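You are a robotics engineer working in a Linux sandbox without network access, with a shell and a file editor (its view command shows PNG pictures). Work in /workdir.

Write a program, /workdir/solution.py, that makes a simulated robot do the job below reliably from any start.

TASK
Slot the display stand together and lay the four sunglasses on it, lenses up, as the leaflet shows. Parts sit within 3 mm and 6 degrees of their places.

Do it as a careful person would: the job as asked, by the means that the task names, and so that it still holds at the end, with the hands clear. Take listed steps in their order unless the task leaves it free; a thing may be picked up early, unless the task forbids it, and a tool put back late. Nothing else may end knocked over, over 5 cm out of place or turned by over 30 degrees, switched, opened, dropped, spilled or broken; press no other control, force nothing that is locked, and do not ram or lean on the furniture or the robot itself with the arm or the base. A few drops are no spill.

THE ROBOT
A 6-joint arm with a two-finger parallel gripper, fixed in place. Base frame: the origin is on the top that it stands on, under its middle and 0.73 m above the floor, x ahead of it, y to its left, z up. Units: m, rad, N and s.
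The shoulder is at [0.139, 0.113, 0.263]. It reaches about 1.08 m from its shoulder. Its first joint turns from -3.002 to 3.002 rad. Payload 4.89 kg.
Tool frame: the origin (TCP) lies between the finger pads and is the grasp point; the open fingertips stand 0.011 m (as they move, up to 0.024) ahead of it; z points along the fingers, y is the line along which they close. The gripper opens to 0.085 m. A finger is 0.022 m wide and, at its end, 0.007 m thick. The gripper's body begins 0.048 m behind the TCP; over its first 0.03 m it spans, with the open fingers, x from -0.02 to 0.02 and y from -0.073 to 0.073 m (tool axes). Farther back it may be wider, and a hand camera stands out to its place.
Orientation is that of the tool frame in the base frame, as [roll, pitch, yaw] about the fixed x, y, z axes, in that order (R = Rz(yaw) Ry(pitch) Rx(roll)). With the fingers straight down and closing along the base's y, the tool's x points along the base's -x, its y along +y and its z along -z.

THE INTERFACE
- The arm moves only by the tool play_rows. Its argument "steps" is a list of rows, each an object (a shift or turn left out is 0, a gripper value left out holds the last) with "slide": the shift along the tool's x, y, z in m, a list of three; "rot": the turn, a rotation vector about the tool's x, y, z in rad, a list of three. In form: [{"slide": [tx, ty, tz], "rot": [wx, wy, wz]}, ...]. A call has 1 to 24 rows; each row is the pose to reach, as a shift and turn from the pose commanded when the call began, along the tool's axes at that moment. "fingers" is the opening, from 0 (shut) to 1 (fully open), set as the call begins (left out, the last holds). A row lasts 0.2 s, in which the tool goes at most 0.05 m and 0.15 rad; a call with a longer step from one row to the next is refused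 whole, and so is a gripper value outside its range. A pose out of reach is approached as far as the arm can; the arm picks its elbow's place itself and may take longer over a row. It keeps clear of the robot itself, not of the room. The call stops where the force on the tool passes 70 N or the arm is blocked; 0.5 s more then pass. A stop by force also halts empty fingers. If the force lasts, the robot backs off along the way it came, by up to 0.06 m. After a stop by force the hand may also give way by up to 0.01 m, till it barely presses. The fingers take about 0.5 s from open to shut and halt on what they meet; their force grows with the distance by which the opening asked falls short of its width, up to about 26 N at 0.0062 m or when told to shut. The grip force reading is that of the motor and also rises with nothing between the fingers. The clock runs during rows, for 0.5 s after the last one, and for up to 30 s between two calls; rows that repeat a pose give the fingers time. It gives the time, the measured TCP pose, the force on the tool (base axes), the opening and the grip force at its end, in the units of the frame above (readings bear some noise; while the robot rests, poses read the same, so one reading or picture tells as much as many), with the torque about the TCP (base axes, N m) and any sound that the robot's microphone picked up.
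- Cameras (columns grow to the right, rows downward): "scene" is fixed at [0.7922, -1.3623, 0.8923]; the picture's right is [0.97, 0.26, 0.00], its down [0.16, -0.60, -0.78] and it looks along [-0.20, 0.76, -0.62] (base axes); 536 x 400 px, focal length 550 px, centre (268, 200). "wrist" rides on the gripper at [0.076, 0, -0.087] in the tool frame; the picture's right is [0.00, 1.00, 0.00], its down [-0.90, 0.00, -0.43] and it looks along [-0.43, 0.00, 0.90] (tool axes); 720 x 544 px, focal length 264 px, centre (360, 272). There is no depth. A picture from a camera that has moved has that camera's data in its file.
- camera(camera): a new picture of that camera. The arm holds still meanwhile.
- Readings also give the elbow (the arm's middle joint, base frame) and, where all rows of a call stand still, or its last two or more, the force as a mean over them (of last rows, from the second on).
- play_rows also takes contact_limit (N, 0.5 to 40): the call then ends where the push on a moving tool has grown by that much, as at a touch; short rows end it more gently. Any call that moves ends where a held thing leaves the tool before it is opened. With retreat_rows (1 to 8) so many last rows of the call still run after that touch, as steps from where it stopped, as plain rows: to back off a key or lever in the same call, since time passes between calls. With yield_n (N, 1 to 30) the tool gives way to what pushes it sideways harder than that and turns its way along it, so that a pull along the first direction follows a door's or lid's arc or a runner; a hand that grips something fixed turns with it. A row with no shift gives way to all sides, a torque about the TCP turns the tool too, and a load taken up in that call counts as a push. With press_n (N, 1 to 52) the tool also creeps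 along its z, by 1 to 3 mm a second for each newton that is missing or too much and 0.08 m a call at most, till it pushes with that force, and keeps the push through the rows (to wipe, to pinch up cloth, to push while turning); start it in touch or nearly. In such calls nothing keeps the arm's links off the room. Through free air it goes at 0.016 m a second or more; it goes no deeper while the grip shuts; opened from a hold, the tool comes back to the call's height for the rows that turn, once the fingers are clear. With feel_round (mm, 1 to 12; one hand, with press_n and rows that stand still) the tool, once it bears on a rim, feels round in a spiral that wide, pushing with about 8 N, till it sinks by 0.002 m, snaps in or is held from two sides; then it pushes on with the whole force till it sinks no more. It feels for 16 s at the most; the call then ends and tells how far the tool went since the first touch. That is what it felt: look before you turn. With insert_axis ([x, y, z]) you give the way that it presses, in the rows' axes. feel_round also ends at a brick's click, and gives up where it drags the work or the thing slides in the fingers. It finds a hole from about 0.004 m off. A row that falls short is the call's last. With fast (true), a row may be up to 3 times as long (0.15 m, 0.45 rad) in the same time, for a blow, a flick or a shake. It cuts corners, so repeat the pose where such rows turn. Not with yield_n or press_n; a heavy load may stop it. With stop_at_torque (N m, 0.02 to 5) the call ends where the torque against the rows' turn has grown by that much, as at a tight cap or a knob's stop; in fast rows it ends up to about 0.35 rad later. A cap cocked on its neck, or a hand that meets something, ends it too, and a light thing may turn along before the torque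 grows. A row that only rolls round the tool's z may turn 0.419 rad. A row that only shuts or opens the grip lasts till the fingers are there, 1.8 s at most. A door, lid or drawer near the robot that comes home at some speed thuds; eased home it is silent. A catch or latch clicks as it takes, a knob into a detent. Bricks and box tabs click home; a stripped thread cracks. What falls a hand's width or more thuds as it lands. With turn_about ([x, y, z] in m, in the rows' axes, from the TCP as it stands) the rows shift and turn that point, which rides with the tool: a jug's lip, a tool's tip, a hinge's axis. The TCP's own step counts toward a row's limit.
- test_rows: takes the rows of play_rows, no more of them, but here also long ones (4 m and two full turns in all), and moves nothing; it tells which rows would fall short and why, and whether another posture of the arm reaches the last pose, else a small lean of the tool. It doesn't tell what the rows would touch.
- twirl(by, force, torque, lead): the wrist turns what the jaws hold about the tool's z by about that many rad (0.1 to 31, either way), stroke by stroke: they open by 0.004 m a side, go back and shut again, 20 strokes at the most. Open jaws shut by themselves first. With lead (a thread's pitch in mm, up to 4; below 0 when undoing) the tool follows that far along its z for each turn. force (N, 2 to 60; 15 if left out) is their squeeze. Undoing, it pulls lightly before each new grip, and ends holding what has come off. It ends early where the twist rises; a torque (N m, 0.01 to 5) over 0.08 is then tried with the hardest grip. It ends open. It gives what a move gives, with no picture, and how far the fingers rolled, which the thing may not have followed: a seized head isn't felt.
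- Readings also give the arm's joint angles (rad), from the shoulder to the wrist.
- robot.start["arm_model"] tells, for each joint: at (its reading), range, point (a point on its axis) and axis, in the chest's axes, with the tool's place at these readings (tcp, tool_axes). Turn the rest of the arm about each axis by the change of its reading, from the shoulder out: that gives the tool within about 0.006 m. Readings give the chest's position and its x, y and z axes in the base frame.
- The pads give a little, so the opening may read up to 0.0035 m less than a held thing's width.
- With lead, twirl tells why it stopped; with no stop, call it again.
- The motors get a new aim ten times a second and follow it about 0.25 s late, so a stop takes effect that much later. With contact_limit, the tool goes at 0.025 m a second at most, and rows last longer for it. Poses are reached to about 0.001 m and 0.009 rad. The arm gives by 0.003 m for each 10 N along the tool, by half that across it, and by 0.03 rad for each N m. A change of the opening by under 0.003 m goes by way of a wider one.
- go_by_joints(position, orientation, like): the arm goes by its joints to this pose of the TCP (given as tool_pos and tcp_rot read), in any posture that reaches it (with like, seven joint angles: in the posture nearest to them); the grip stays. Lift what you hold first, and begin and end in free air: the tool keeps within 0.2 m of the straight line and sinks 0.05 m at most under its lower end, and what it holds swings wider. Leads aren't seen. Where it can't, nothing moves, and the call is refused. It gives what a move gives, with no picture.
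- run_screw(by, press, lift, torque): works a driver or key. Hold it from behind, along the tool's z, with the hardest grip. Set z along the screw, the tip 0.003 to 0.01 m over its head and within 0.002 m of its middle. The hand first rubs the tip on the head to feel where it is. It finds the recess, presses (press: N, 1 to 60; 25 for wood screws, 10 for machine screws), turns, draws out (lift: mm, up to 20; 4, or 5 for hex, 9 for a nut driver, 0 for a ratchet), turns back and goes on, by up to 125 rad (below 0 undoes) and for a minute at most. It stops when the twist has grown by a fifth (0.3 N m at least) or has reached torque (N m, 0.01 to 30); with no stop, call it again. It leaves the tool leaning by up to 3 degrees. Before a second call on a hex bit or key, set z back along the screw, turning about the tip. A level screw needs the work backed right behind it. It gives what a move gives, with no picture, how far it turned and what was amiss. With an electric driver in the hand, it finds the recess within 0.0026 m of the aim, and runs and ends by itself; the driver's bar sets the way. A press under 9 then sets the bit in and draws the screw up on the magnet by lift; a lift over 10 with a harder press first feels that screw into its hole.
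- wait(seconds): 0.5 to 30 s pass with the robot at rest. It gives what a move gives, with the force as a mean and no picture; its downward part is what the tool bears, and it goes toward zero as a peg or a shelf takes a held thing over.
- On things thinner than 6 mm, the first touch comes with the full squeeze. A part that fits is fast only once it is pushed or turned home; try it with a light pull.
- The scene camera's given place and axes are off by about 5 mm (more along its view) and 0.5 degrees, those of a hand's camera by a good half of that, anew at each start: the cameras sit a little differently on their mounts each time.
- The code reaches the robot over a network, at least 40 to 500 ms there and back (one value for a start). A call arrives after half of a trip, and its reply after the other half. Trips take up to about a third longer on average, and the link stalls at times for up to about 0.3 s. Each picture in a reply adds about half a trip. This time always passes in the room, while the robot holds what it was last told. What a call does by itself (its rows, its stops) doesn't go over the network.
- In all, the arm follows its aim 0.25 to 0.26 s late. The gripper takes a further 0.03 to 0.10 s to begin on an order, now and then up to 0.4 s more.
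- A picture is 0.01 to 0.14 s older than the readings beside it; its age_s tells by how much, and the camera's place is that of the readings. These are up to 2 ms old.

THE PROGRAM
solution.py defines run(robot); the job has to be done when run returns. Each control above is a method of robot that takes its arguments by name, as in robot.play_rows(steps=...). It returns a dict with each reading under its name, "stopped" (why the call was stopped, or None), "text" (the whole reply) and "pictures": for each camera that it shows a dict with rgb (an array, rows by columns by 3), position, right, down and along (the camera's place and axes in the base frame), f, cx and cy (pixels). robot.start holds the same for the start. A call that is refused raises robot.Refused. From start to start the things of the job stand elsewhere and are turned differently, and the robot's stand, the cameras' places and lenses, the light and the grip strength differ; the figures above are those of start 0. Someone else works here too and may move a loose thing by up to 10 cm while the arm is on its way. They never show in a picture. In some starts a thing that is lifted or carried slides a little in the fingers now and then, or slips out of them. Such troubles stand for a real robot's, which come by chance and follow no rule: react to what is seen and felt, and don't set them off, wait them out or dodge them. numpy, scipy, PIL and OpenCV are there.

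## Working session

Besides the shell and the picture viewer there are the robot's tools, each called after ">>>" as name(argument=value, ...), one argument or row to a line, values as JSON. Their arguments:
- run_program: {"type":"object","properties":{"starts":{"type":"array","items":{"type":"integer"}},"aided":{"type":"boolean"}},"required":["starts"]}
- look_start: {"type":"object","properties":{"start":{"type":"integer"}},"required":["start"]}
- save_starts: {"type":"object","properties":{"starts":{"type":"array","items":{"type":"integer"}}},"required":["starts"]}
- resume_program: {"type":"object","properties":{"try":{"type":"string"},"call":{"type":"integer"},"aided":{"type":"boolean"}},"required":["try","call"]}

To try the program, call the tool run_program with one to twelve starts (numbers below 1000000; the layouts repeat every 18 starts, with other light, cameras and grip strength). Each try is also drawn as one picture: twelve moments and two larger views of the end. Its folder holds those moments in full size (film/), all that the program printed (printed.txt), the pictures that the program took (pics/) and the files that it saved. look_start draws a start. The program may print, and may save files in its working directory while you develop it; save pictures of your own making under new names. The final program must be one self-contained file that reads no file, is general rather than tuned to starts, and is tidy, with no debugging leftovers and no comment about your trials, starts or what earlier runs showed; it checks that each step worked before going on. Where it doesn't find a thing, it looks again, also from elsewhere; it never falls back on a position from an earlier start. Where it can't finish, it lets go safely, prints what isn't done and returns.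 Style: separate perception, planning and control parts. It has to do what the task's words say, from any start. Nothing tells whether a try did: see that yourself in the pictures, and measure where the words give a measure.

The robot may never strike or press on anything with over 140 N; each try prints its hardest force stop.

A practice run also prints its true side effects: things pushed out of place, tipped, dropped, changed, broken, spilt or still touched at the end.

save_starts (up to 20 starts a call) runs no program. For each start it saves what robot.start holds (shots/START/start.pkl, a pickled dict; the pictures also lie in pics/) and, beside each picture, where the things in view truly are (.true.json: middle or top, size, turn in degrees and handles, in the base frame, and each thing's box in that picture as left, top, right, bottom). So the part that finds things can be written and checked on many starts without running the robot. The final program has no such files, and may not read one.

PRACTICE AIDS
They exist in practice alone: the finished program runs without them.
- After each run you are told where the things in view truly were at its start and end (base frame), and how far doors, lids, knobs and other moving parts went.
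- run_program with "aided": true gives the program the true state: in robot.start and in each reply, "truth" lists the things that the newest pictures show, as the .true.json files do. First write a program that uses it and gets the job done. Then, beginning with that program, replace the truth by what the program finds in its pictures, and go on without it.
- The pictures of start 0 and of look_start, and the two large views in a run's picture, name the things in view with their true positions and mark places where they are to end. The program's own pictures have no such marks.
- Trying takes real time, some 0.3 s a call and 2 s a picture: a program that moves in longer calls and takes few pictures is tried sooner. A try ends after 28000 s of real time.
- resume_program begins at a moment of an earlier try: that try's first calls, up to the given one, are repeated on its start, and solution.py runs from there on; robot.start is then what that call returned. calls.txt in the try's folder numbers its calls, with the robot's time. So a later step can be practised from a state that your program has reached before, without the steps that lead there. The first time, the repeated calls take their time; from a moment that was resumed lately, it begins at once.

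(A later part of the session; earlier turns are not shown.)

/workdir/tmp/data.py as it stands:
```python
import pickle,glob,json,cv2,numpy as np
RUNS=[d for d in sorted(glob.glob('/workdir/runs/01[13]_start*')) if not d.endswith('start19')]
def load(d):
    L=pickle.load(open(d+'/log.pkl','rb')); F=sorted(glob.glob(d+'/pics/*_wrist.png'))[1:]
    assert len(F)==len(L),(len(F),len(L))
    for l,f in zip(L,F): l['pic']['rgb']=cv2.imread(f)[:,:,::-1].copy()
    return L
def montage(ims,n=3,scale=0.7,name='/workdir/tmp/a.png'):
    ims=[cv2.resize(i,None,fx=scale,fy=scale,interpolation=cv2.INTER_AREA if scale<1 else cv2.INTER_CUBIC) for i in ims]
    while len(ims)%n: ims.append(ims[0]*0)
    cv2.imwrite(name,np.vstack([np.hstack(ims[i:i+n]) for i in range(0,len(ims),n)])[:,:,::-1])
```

```bash
cd /workdir/tmp; cat src/z_dev.py; cat chaos.py; cat e12.py; cat build.py; cat ed.py; cat tr.sh; cat t89.py
```

```text
# ---------------- dev ----------------
import pickle, time, traceback
np.set_printoptions(precision=1, suppress=True, linewidth=170)
LOG = []; MOVES = []; STATE = {'calls': 0}
def p6(T): t = twist_of(T); return np.r_[t[:3], t[3:] * 1000]
class Spy:
    def __init__(s, robot): s.r = robot; s.start = robot.start; s.Refused = robot.Refused
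    def __getattr__(s, name):
        def call(**kw):
            o = getattr(s.r, name)(**kw); STATE['calls'] += 1; STATE['reply'] = o
            if name == 'camera':
                p = o['pictures'][kw['camera']]
                w = STATE.get('worker')
                LOG.append(dict(call=STATE['calls'], pic={k: v for k, v in p.items() if k != 'rgb'}, truth=o.get('truth'), state=snapshot(w)))
            else:
                STATE['clock'] = o.get('clock')
                if name == 'play_rows': MOVES.append((STATE['calls'], len(kw['steps']), {k: v for k, v in kw.items() if k != 'steps'}, o['tool_pos'], o['tcp_rot'], o['force'], o['gripper_width'], o['stopped']))
                extra = [l for l in o['text'].split('\n') if l.split(':')[0] not in ('clock','tool_pos','tcp_rot','force','ft_torque','gripper_width','grasp_force','joint angles','elbow','chest position','chest axes',"joints allow a turn about the tool's z of",'mean force') and 'as much as was asked; the commanded pose now lies' not in l]
                if extra and name == 'play_rows': print('    !', STATE['calls'], extra)
                if name == 'test_rows' and 'fall short' in o['text']:
                    w = STATE['worker']; last = w.arm.aim @ motion(np.r_[1000 * np.array(kw['steps'][-1]['slide']), kw['steps'][-1]['rot']])
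                    print('    test', STATE['calls'], len(kw['steps']), last[:3, 3], 100 * last[:3, 2], 100 * last[:3, 0], round(wrist_angle(last), 2), o['text'][:400].replace('\n', '|'))
            return o
        return call
def snapshot(w):
    if w is None: return None
    b, a = w.bench, w.arm
    return dict(correction=a.camera.correction, cast=a.camera.cast, opening=a.opening, aim=a.aim, pose=a.pose, base=b.base and b.base.pose,
                fitted={s.name: i.pose for s, i in b.fitted.items()}, loose=[(i.kind.name, i.pose) for i in b.loose], astray=[i.astray for i in b.loose], holders=[(list(HOLDERS).index(i.kind), i.pose) for i in b.holders], layby=b.layby, leaflet=b.leaflet and b.leaflet.pose,
                load=a.load and (a.load.kind.name, a.load.hold, vars(a.load.grasp)))
def restore(w, s):
    K = {x.kind.name: x.kind for x in SEATS}; S = {x.name: x for x in SEATS}; b, a = w.bench, w.arm
    a.camera.correction, a.camera.cast, a.aim = s['correction'], s['cast'], s['aim']
    b.base = None if s['base'] is None else Item(BASE, s['base']); b.fitted = {S[n]: Item(S[n].kind, p) for n, p in s['fitted'].items()}
    b.loose = [Item(K[n], p) for n, p in s['loose']]
    for i, flag in zip(b.loose, s.get('astray', [])): i.astray = flag
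    b.holders = [Item(list(HOLDERS)[k], p) for k, p in s['holders']]; b.layby = s.get('layby'); b.leaflet = None if s.get('leaflet') is None else Item(LEAFLET, s['leaflet'])
    if s['load']:
        g = Grasp(np.eye(4), K[s['load'][0]].width, 0, 0); vars(g).update(s['load'][2]); a.load = Load(K[s['load'][0]], g, s['load'][1])
def wrap(owner, name, after=None, before=None):
    f = getattr(owner, name) if owner else globals()[name]
    def g(*a, **k):
        pre = before(*a, **k) if before else None
        STATE['depth'] = STATE.get('depth', 0) + (owner is None)
        try: r = f(*a, **k)
        finally: STATE['depth'] -= (owner is None)
        if after: after(r, pre, *a, **k)
        return r
    setattr(owner, name, g) if owner else globals().__setitem__(name, g)
def fs(f): return f'{f.support:.2f},{f.outline:.2f}*{f.tint:.2f}/{f.visible}'
def after_refine(r, pre, shape, guess, *a, **k):
    if STATE['depth'] == 0: print('    refine', fs(r), p6(inv(guess) @ r.pose))
def after_search(r, pre, shape, guess, *a, **k):
    if STATE['depth'] == 0: print('    search', ' '.join(fs(f) for f in r[:5]), p6(inv(guess) @ r[0].pose) if r else '')
def after_length(r, pre, shape, guess, *a, **k): print('    length', fs(r), p6(inv(guess) @ r.pose))
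wrap(None, 'refine_lengthwise', after_length)
def after_grasp(r, pre, w, item, seat):
    if r: print('    grasp', r.final, r.width, r.tool[:3, 3].round(), (100 * r.tool[:3, 2]).round(), 'cost', round(r.cost, 2), 'room', round(hand_gap(w.bench.points(item), item.pose @ r.tool, r.opening), 1), 'at', item.middle, 'tilt', round(tilt_of(item.pose @ r.tool), 2))
    else: print('    no grasp', item.middle)
def after_examine(r, pre, b, item, views): print('  examine', STATE['calls'], r, item.middle, item.pose[:3, 0] * 100, item.pose[:3, 2] * 100)
def before_examine(*a): STATE['depth'] = STATE.get('depth', 0) + 1
def after_examine2(r, pre, *a): STATE['depth'] -= 1; after_examine(r, pre, *a)
wrap(Bench, 'examine', after_examine2, before_examine)
def after_any(r, pre, *a): print('    anyway', [fs(f) for f in r[:3]], r[0].pose[:3, 3])
wrap(None, 'search_any_way_up', after_any)
def after_layby(r, pre, b, v): print('    layby', p6(b.layby))
wrap(Bench, 'spot_layby', after_layby)
def after_lay(r, pre, w, seat): print('  laid', STATE['calls'], p6(inv(w.bench.layby) @ w.bench.loose[-1].pose), 'tool', p6(inv(w.bench.layby) @ w.arm.pose)[:3], 100 * w.arm.pose[:3, 2])
wrap(Worker, 'lay_over', after_lay)
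def after_drag(r, pre, w, item, seat): print('  shoved', STATE['calls'], w.tried[-1][:3, 3], 100 * w.tried[-1][:3, 2], item.middle - pre, 'room', round(hand_gap(w.bench.points(item), w.tried[-1], 0), 1))
wrap(Worker, 'push_clear', after_drag, lambda w, item, seat: item.middle)
def after_leaflet(r, pre, b, v): print('  leaflet', b.leaflet and p6(b.leaflet.pose))
wrap(Bench, 'spot_leaflet', after_leaflet)
def after_out(r, pre, *a): print('    way out', r[:2, 3])
wrap(None, 'way_out', after_out)
wrap(Worker, 'choose_grasp', after_grasp)
wrap(None, 'refine', after_refine); wrap(None, 'search', after_search)
def before_fit(w, seat):
    print(f"== {seat.name} call {STATE['calls']} clock {STATE.get('clock')} cpu {time.process_time():.0f}")
    STATE.setdefault('marks', {}).setdefault(seat.name, (STATE['calls'], snapshot(w)))
wrap(Worker, 'fit', before=before_fit)
def after_line(r, pre, w, seat, aside): STATE['target'] = w.bench.target(seat) @ (np.eye(4) if seat.kind.in_holder else aside)
wrap(Worker, 'line_up', after_line)
def after_touch(r, pre, w, seat): print('    hold', p6(w.arm.load.hold @ w.arm.load.grasp.tool))
wrap(Worker, 'touch_off', after_touch)
def after_creep(r, pre, arm, poses, limit=None):
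    if 'target' not in STATE: return
    if limit and not arm.load: print('    push', STATE['calls'], int(r), p6(inv(STATE['target']) @ arm.pose @ DOWN), arm.force)
    if limit and arm.load:
        foot = frame(*foot_of(arm.load.kind))
        print('    peck', STATE['calls'], int(r), p6(inv(STATE['target'] @ foot) @ arm.pose @ arm.load.hold @ foot), arm.force)
wrap(Arm, 'creep', after_creep)
def after_press(r, pre, arm, poses, force):
    if arm.load and 'target' in STATE: foot = frame(*foot_of(arm.load.kind)); print('    twist', STATE['calls'], p6(inv(STATE['target'] @ foot) @ arm.pose @ arm.load.hold @ foot), arm.force)
wrap(Arm, 'press', after_press)
def after_fingers(r, pre, arm, opening): print('    fingers', round(opening, 1), round(arm.opening, 1), arm.force)
wrap(Arm, 'set_fingers', after_fingers)
def after_check(r, pre, w, seat): print('  placed', seat.name, r, p6(inv(w.bench.base.pose @ seat.place) @ w.bench.fitted[seat].pose) if seat in w.bench.fitted else None)
wrap(Worker, 'check', after_check)
def after_init(r, pre, w, robot): STATE['worker'] = w
wrap(Worker, '__init__', after_init)
real_run = run
import builtins
OUT = []
def print(*a): OUT.append(' '.join(str(x) for x in a) + ('' if str(a[0])[0] in ' =' else f' @{STATE["calls"]}'))
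def run(robot):
    try: globals().get('experiment', real_run)(Spy(robot))
    except Setback as e: print('SETBACK', e)
    except Exception: print(traceback.format_exc()[-900:])
    pickle.dump(dict(log=LOG, moves=MOVES, marks=STATE.get('marks')), open('log.pkl', 'wb'))
    print('end calls', STATE['calls'], 'clock', STATE.get('clock'), 'cpu', round(time.process_time()))
    open('trace.txt', 'w').write('\n'.join(OUT) + '\n'); builtins.print('\n'.join([l for l in OUT[:-1] if l[0] not in ' =' or l.startswith('  placed') and 'False' in l][-5:] + OUT[-1:]))
CH = {}
plain_follow, plain_take, plain_fit = Arm.follow, Worker.take, Worker.fit
def chaos_follow(arm, poses, **options):
    if arm.load and CH.get('left') is not None and 'yield_n' not in options and 'press_n' not in options:
        k = CH['left']
        if k >= len(poses): CH['left'] -= len(poses)
        else:
            CH['left'] = None
            if k and plain_follow(arm, poses[:k], **options): return True
            load, arm.load = arm.load, None
            rest = poses[k:k + 3]; rest += rest[-1:] * (3 - len(rest))
            print('  DROP', STATE['calls'], load.kind.name, carry(arm.pose @ load.hold, load.kind.middle), 'in stand', carry(inv(STATE['worker'].bench.base.pose) @ arm.pose @ load.hold, load.kind.middle))
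            plain_follow(arm, rest, fingers=(load.grasp.width + 14) / 85)
            arm.load = load
            plain_follow(arm, poses[k + 3:k + 6] or rest[-1:] * 3, fingers=0)
            return plain_follow(arm, poses[k + 6:] or poses[-1:], **options)
    return plain_follow(arm, poses, **options)
def chaos_take(w, item, grasp):
    plain_take(w, item, grasp)
    if CH.get('seat') in CH['plan']: CH['plan'].remove(CH['seat']); CH['left'] = int(CH['rng'].integers(0, 24))
def chaos_fit(w, seat):
    CH['seat'] = seat; CH['left'] = None; c = STATE['calls']; dropped = seat in CH['plan']
    ok = plain_fit(w, seat)
    if dropped or not ok: CH['res'].append(f"{seat.name}:{'ok' if ok else 'FAIL'}/{STATE['calls'] - c}")
    return ok or (seat.kind not in (CHEEK, POST) and not w.arm.load and sum('FAIL' in r for r in CH['res']) < 2)
Arm.follow, Worker.take, Worker.fit = chaos_follow, chaos_take, chaos_fit
def experiment(robot):
    rng = CH['rng'] = np.random.default_rng(int(np.asarray(robot.start['pictures']['wrist']['rgb']).sum())); CH['res'] = []
    CH['plan'] = [rng.choice(seats_for(*k)) for k, p in (((CHEEK,), .6), ((RAIL,), .8), ((BOARD,), .8), ((POST,), .7), ((SIGN,), .6), (GLASSES, 1), (GLASSES, .4)) if rng.random() < p]
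    CH['plan'] = list(dict.fromkeys(CH['plan']))
    try: real_run(robot)
    finally: print('chaos ' + ', '.join(CH['res']))
def experiment(robot):
    w = Worker(robot); restore(w, SAVED); arm = w.arm
    w.look_around(0)
    seat = [s for s in SEATS if s not in w.bench.fitted][0]
    print('result', w.fit(seat))
"""build.py [dev | experiment-file [run-folder seat-name]]"""
import glob,sys,pickle,base64
def source(dev=False):
    return ''.join(open(f).read() for f in sorted(glob.glob('/workdir/tmp/src/[a-y]_*.py'))+(['/workdir/tmp/src/z_dev.py'] if dev else []))
if __name__=='__main__':
    a=sys.argv[1:]; s=source(bool(a))
    if len(a)>2:
        D=pickle.load(open(glob.glob('/workdir/runs/'+a[1]+'*/log.pkl')[0],'rb'))
        call,state=[(l['call'],l['state']) for l in D['log'] if l['call']==int(a[2])][0] if a[2].isdigit() else D['marks'][a[2]]
        if 'holders' not in state:
            import env; b=env.scene_of(env.logof(a[1])[[l['call'] for l in D['log'] if l['call']>20][0]])[1]; b.infer_holders()
            state['holders']=[(list(env.HOLDERS).index(i.kind),i.pose) for i in b.holders]
        s+=f"\nimport base64\nSAVED=pickle.loads(base64.b64decode({base64.b64encode(pickle.dumps(state))!r}))\nSTATE['calls']={call}\n"; print('resume at call',call)
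    if a and a[0]!='dev': s+='\n'+open(a[0]).read()
    open('/workdir/solution.py','w').write(s)
def sub(f,a,b,n=1):
    f='/workdir/tmp/src/'+[x for x in __import__('os').listdir('/workdir/tmp/src') if x.startswith(f)][0]
    s=open(f).read(); assert a in s,(f,a); open(f,'w').write(s.replace(a,b,n))
def between(f,a,b,new):
    f='/workdir/tmp/src/'+[x for x in __import__('os').listdir('/workdir/tmp/src') if x.startswith(f)][0]
    s=open(f).read(); i=s.index(a); j=s.index(b,i) if b else len(s); open(f,'w').write(s[:i]+new+s[j:])
#!/bin/bash
# tr.sh RUN from-pattern [lines]
grep -v "^    \(refine\|search\|length\|peck\|twist\|push\|test\|fingers\|way out\|hold\)" /workdir/runs/$1*/trace.txt | grep -A ${3:-40} -m1 -- "$2" | cut -c1-190
from env import *
for run,c,name in (('052_start89',574,'green sunglasses'),('052_start87',604,'yellow sunglasses'),('052_start89',530,'green sunglasses')):
    L=logof(run); l=L[c]; nxt=L[min(k for k in L if k>c)]; v,b,h=scene_of(l if c==530 else nxt); seat=SEAT[name]
    if b.layby is None: b.layby=scene_of(nxt)[1].layby
    it=[i for i in b.loose if i.kind is seat.kind][0]; print(run,it.middle,it.pose[2,:3],it.points[:,2].min())
    t=time.time(); lo=Layovers(b,seat.kind,final_grasps(b,seat)); print(len(lo.grasps),np.isfinite(lo.to_do).sum(),time.time()-t)
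    O=by_cost(b,[it.pose],lo.grasps,lo.to_do,0.7); O2=by_cost(b,[it.pose],lo.grasps,0,0.7); print(len(O),len(O2))
    for p,g in O2[:8]: T=p@g.tool; print('  ',g.tool[:3,3],100*g.tool[:3,2],round(tilt_of(T),2),round(lo.to_do[lo.grasps.index(g)],2),clears_table(b,T,g),round(carry(T,hand_points(g.width))[:,2].min(),1),round(hand_gap(b.points(it),T,g.opening),1))
```

```bash
cd /workdir/tmp; cp -r src src_052; cat env.py; time python3 t89.py
```

```text
import sys,time,pickle,glob,json,cv2,numpy as np; sys.path.insert(0,'/workdir/tmp')
import build
from data import montage
open('/workdir/tmp/_all.py','w').write(build.source())
from _all import *
np.set_printoptions(precision=2,suppress=True,linewidth=170)
KINDLIST=KINDS; KINDS={x.kind.name:x.kind for x in SEATS}; SEAT={x.name:x for x in SEATS}
def p6(T): t=twist_of(T); return np.r_[t[:3],t[3:]*1000]
def fs(f): return f'{f.support:.2f},{f.outline:.2f}*{f.tint:.2f}/{f.visible}'
def rundir(n): return glob.glob(f'/workdir/runs/{n}*')[0]
def logof(n):
    d=rundir(n); L=pickle.load(open(d+'/log.pkl','rb'))['log']; F=sorted((f for f in glob.glob(d+'/pics/*.png') if not f.split('/')[-1].startswith('000_')),key=lambda f:int(f.split('/')[-1].split('_')[0]))[-len(L):]
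    for l,f in zip(L,F): l['file']=f
    return {l['call']:l for l in L}
def scene_of(l):
    s=l['state']; cam=Camera(); cam.correction,cam.cast=s['correction'],s['cast']; b=Bench()
    b.base=None if s['base'] is None else Item(BASE,s['base']); b.fitted={SEAT[n]:Item(SEAT[n].kind,p) for n,p in s['fitted'].items()}; b.loose=[Item(KINDS[n],p) for n,p in s['loose']]
    for i,f in zip(b.loose,s.get('astray',[])): i.astray=f
    b.holders=[Item(list(HOLDERS)[k],p) for k,p in s.get('holders',[])]; b.layby=s.get('layby'); b.leaflet=None if s.get('leaflet') is None else Item(LEAFLET,s['leaflet'])
    v=View(dict(l['pic'],rgb=cv2.imread(l['file'])[:,:,::-1].copy()),s['opening'],cam)
    return v,b,(s['load'] and (KINDS[s['load'][0]],s['load'][1]))
def draw(view,items,scale=2):
    im=cv2.resize(view.image.astype(np.uint8),None,fx=scale,fy=scale,interpolation=cv2.INTER_CUBIC)
    bodies=[b for i in items for b in i.bodies]
    for i in items:
        P=carry(i.pose,i.kind.shape.edges[:,0]); ok=view.visible(P,bodies)
        for q in view.project(P[ok]): cv2.circle(im,tuple(int(v) for v in (q+0.5)*scale*8-4),6,(255,0,255),-1,cv2.LINE_AA,3)
    return im
def overlay(l,scale=2):
    v,b,h=scene_of(l); return draw(v,(b.items() if b.base else [])+([Item(h[0],v.tool@h[1])] if h else []),scale)
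052_start89 [ 369.61 -288.45   12.49] [ 0.06  0.04 -1.  ] 1.1250064077179296
477 313 3.3144893646240234
0 80
   [33.79 -0.3   7.74] [-7.49  0.   99.72] 0.05 inf False -7.5 -24.2
   [33.79 -0.3   7.74] [-7.49  0.   99.72] 0.05 inf False -7.5 -24.2
   [-32.62  -0.3    2.75] [-7.49  0.   99.72] 0.05 inf False -6.8 -5.8
   [-32.62  -0.3    2.75] [-7.49  0.   99.72] 0.05 inf False -6.8 -5.8
   [34.16 -0.3   2.75] [-7.49  0.   99.72] 0.05 inf False -2.5 -24.2
   [34.16 -0.3   2.75] [-7.49  0.   99.72] 0.05 inf False -2.5 -24.2
   [-32.25  -0.3   -2.24] [-7.49  0.   99.72] 0.05 inf False -1.8 -5.8
   [-32.25  -0.3   -2.24] [-7.49  0.   99.72] 0.05 inf False -1.8 -5.8
052_start87 [ 227.34 -222.48   14.31] [ 0.08  0.01 -1.  ] 3.835391505394739
372 212 3.298485517501831
0 80
   [33.79 -0.3   7.74] [-7.49  0.   99.72] 0.01 inf False -4.3 22.2
   [33.79 -0.3   7.74] [-7.49  0.   99.72] 0.01 inf False -4.3 22.2
   [-32.62  -0.3    2.75] [-7.49  0.   99.72] 0.01 inf False -4.6 40.8
   [-32.62  -0.3    2.75] [-7.49  0.   99.72] 0.01 inf False -4.6 7.2
   [34.16 -0.3   2.75] [-7.49  0.   99.72] 0.01 inf True 0.7 22.8
   [34.16 -0.3   2.75] [-7.49  0.   99.72] 0.01 inf True 0.7 22.8
   [-32.25  -0.3   -2.24] [-7.49  0.   99.72] 0.01 inf False 0.4 40.8
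   [-32.25  -0.3   -2.24] [-7.49  0.   99.72] 0.01 inf False 0.4 7.1
052_start89 [ 451.4  -380.17  104.29] [0.03 0.96 0.29] 87.5416128761553
475 311 2.6469390392303467
0 0
real	0m10.166s
user	0m10.195s
sys	0m0.084s
```

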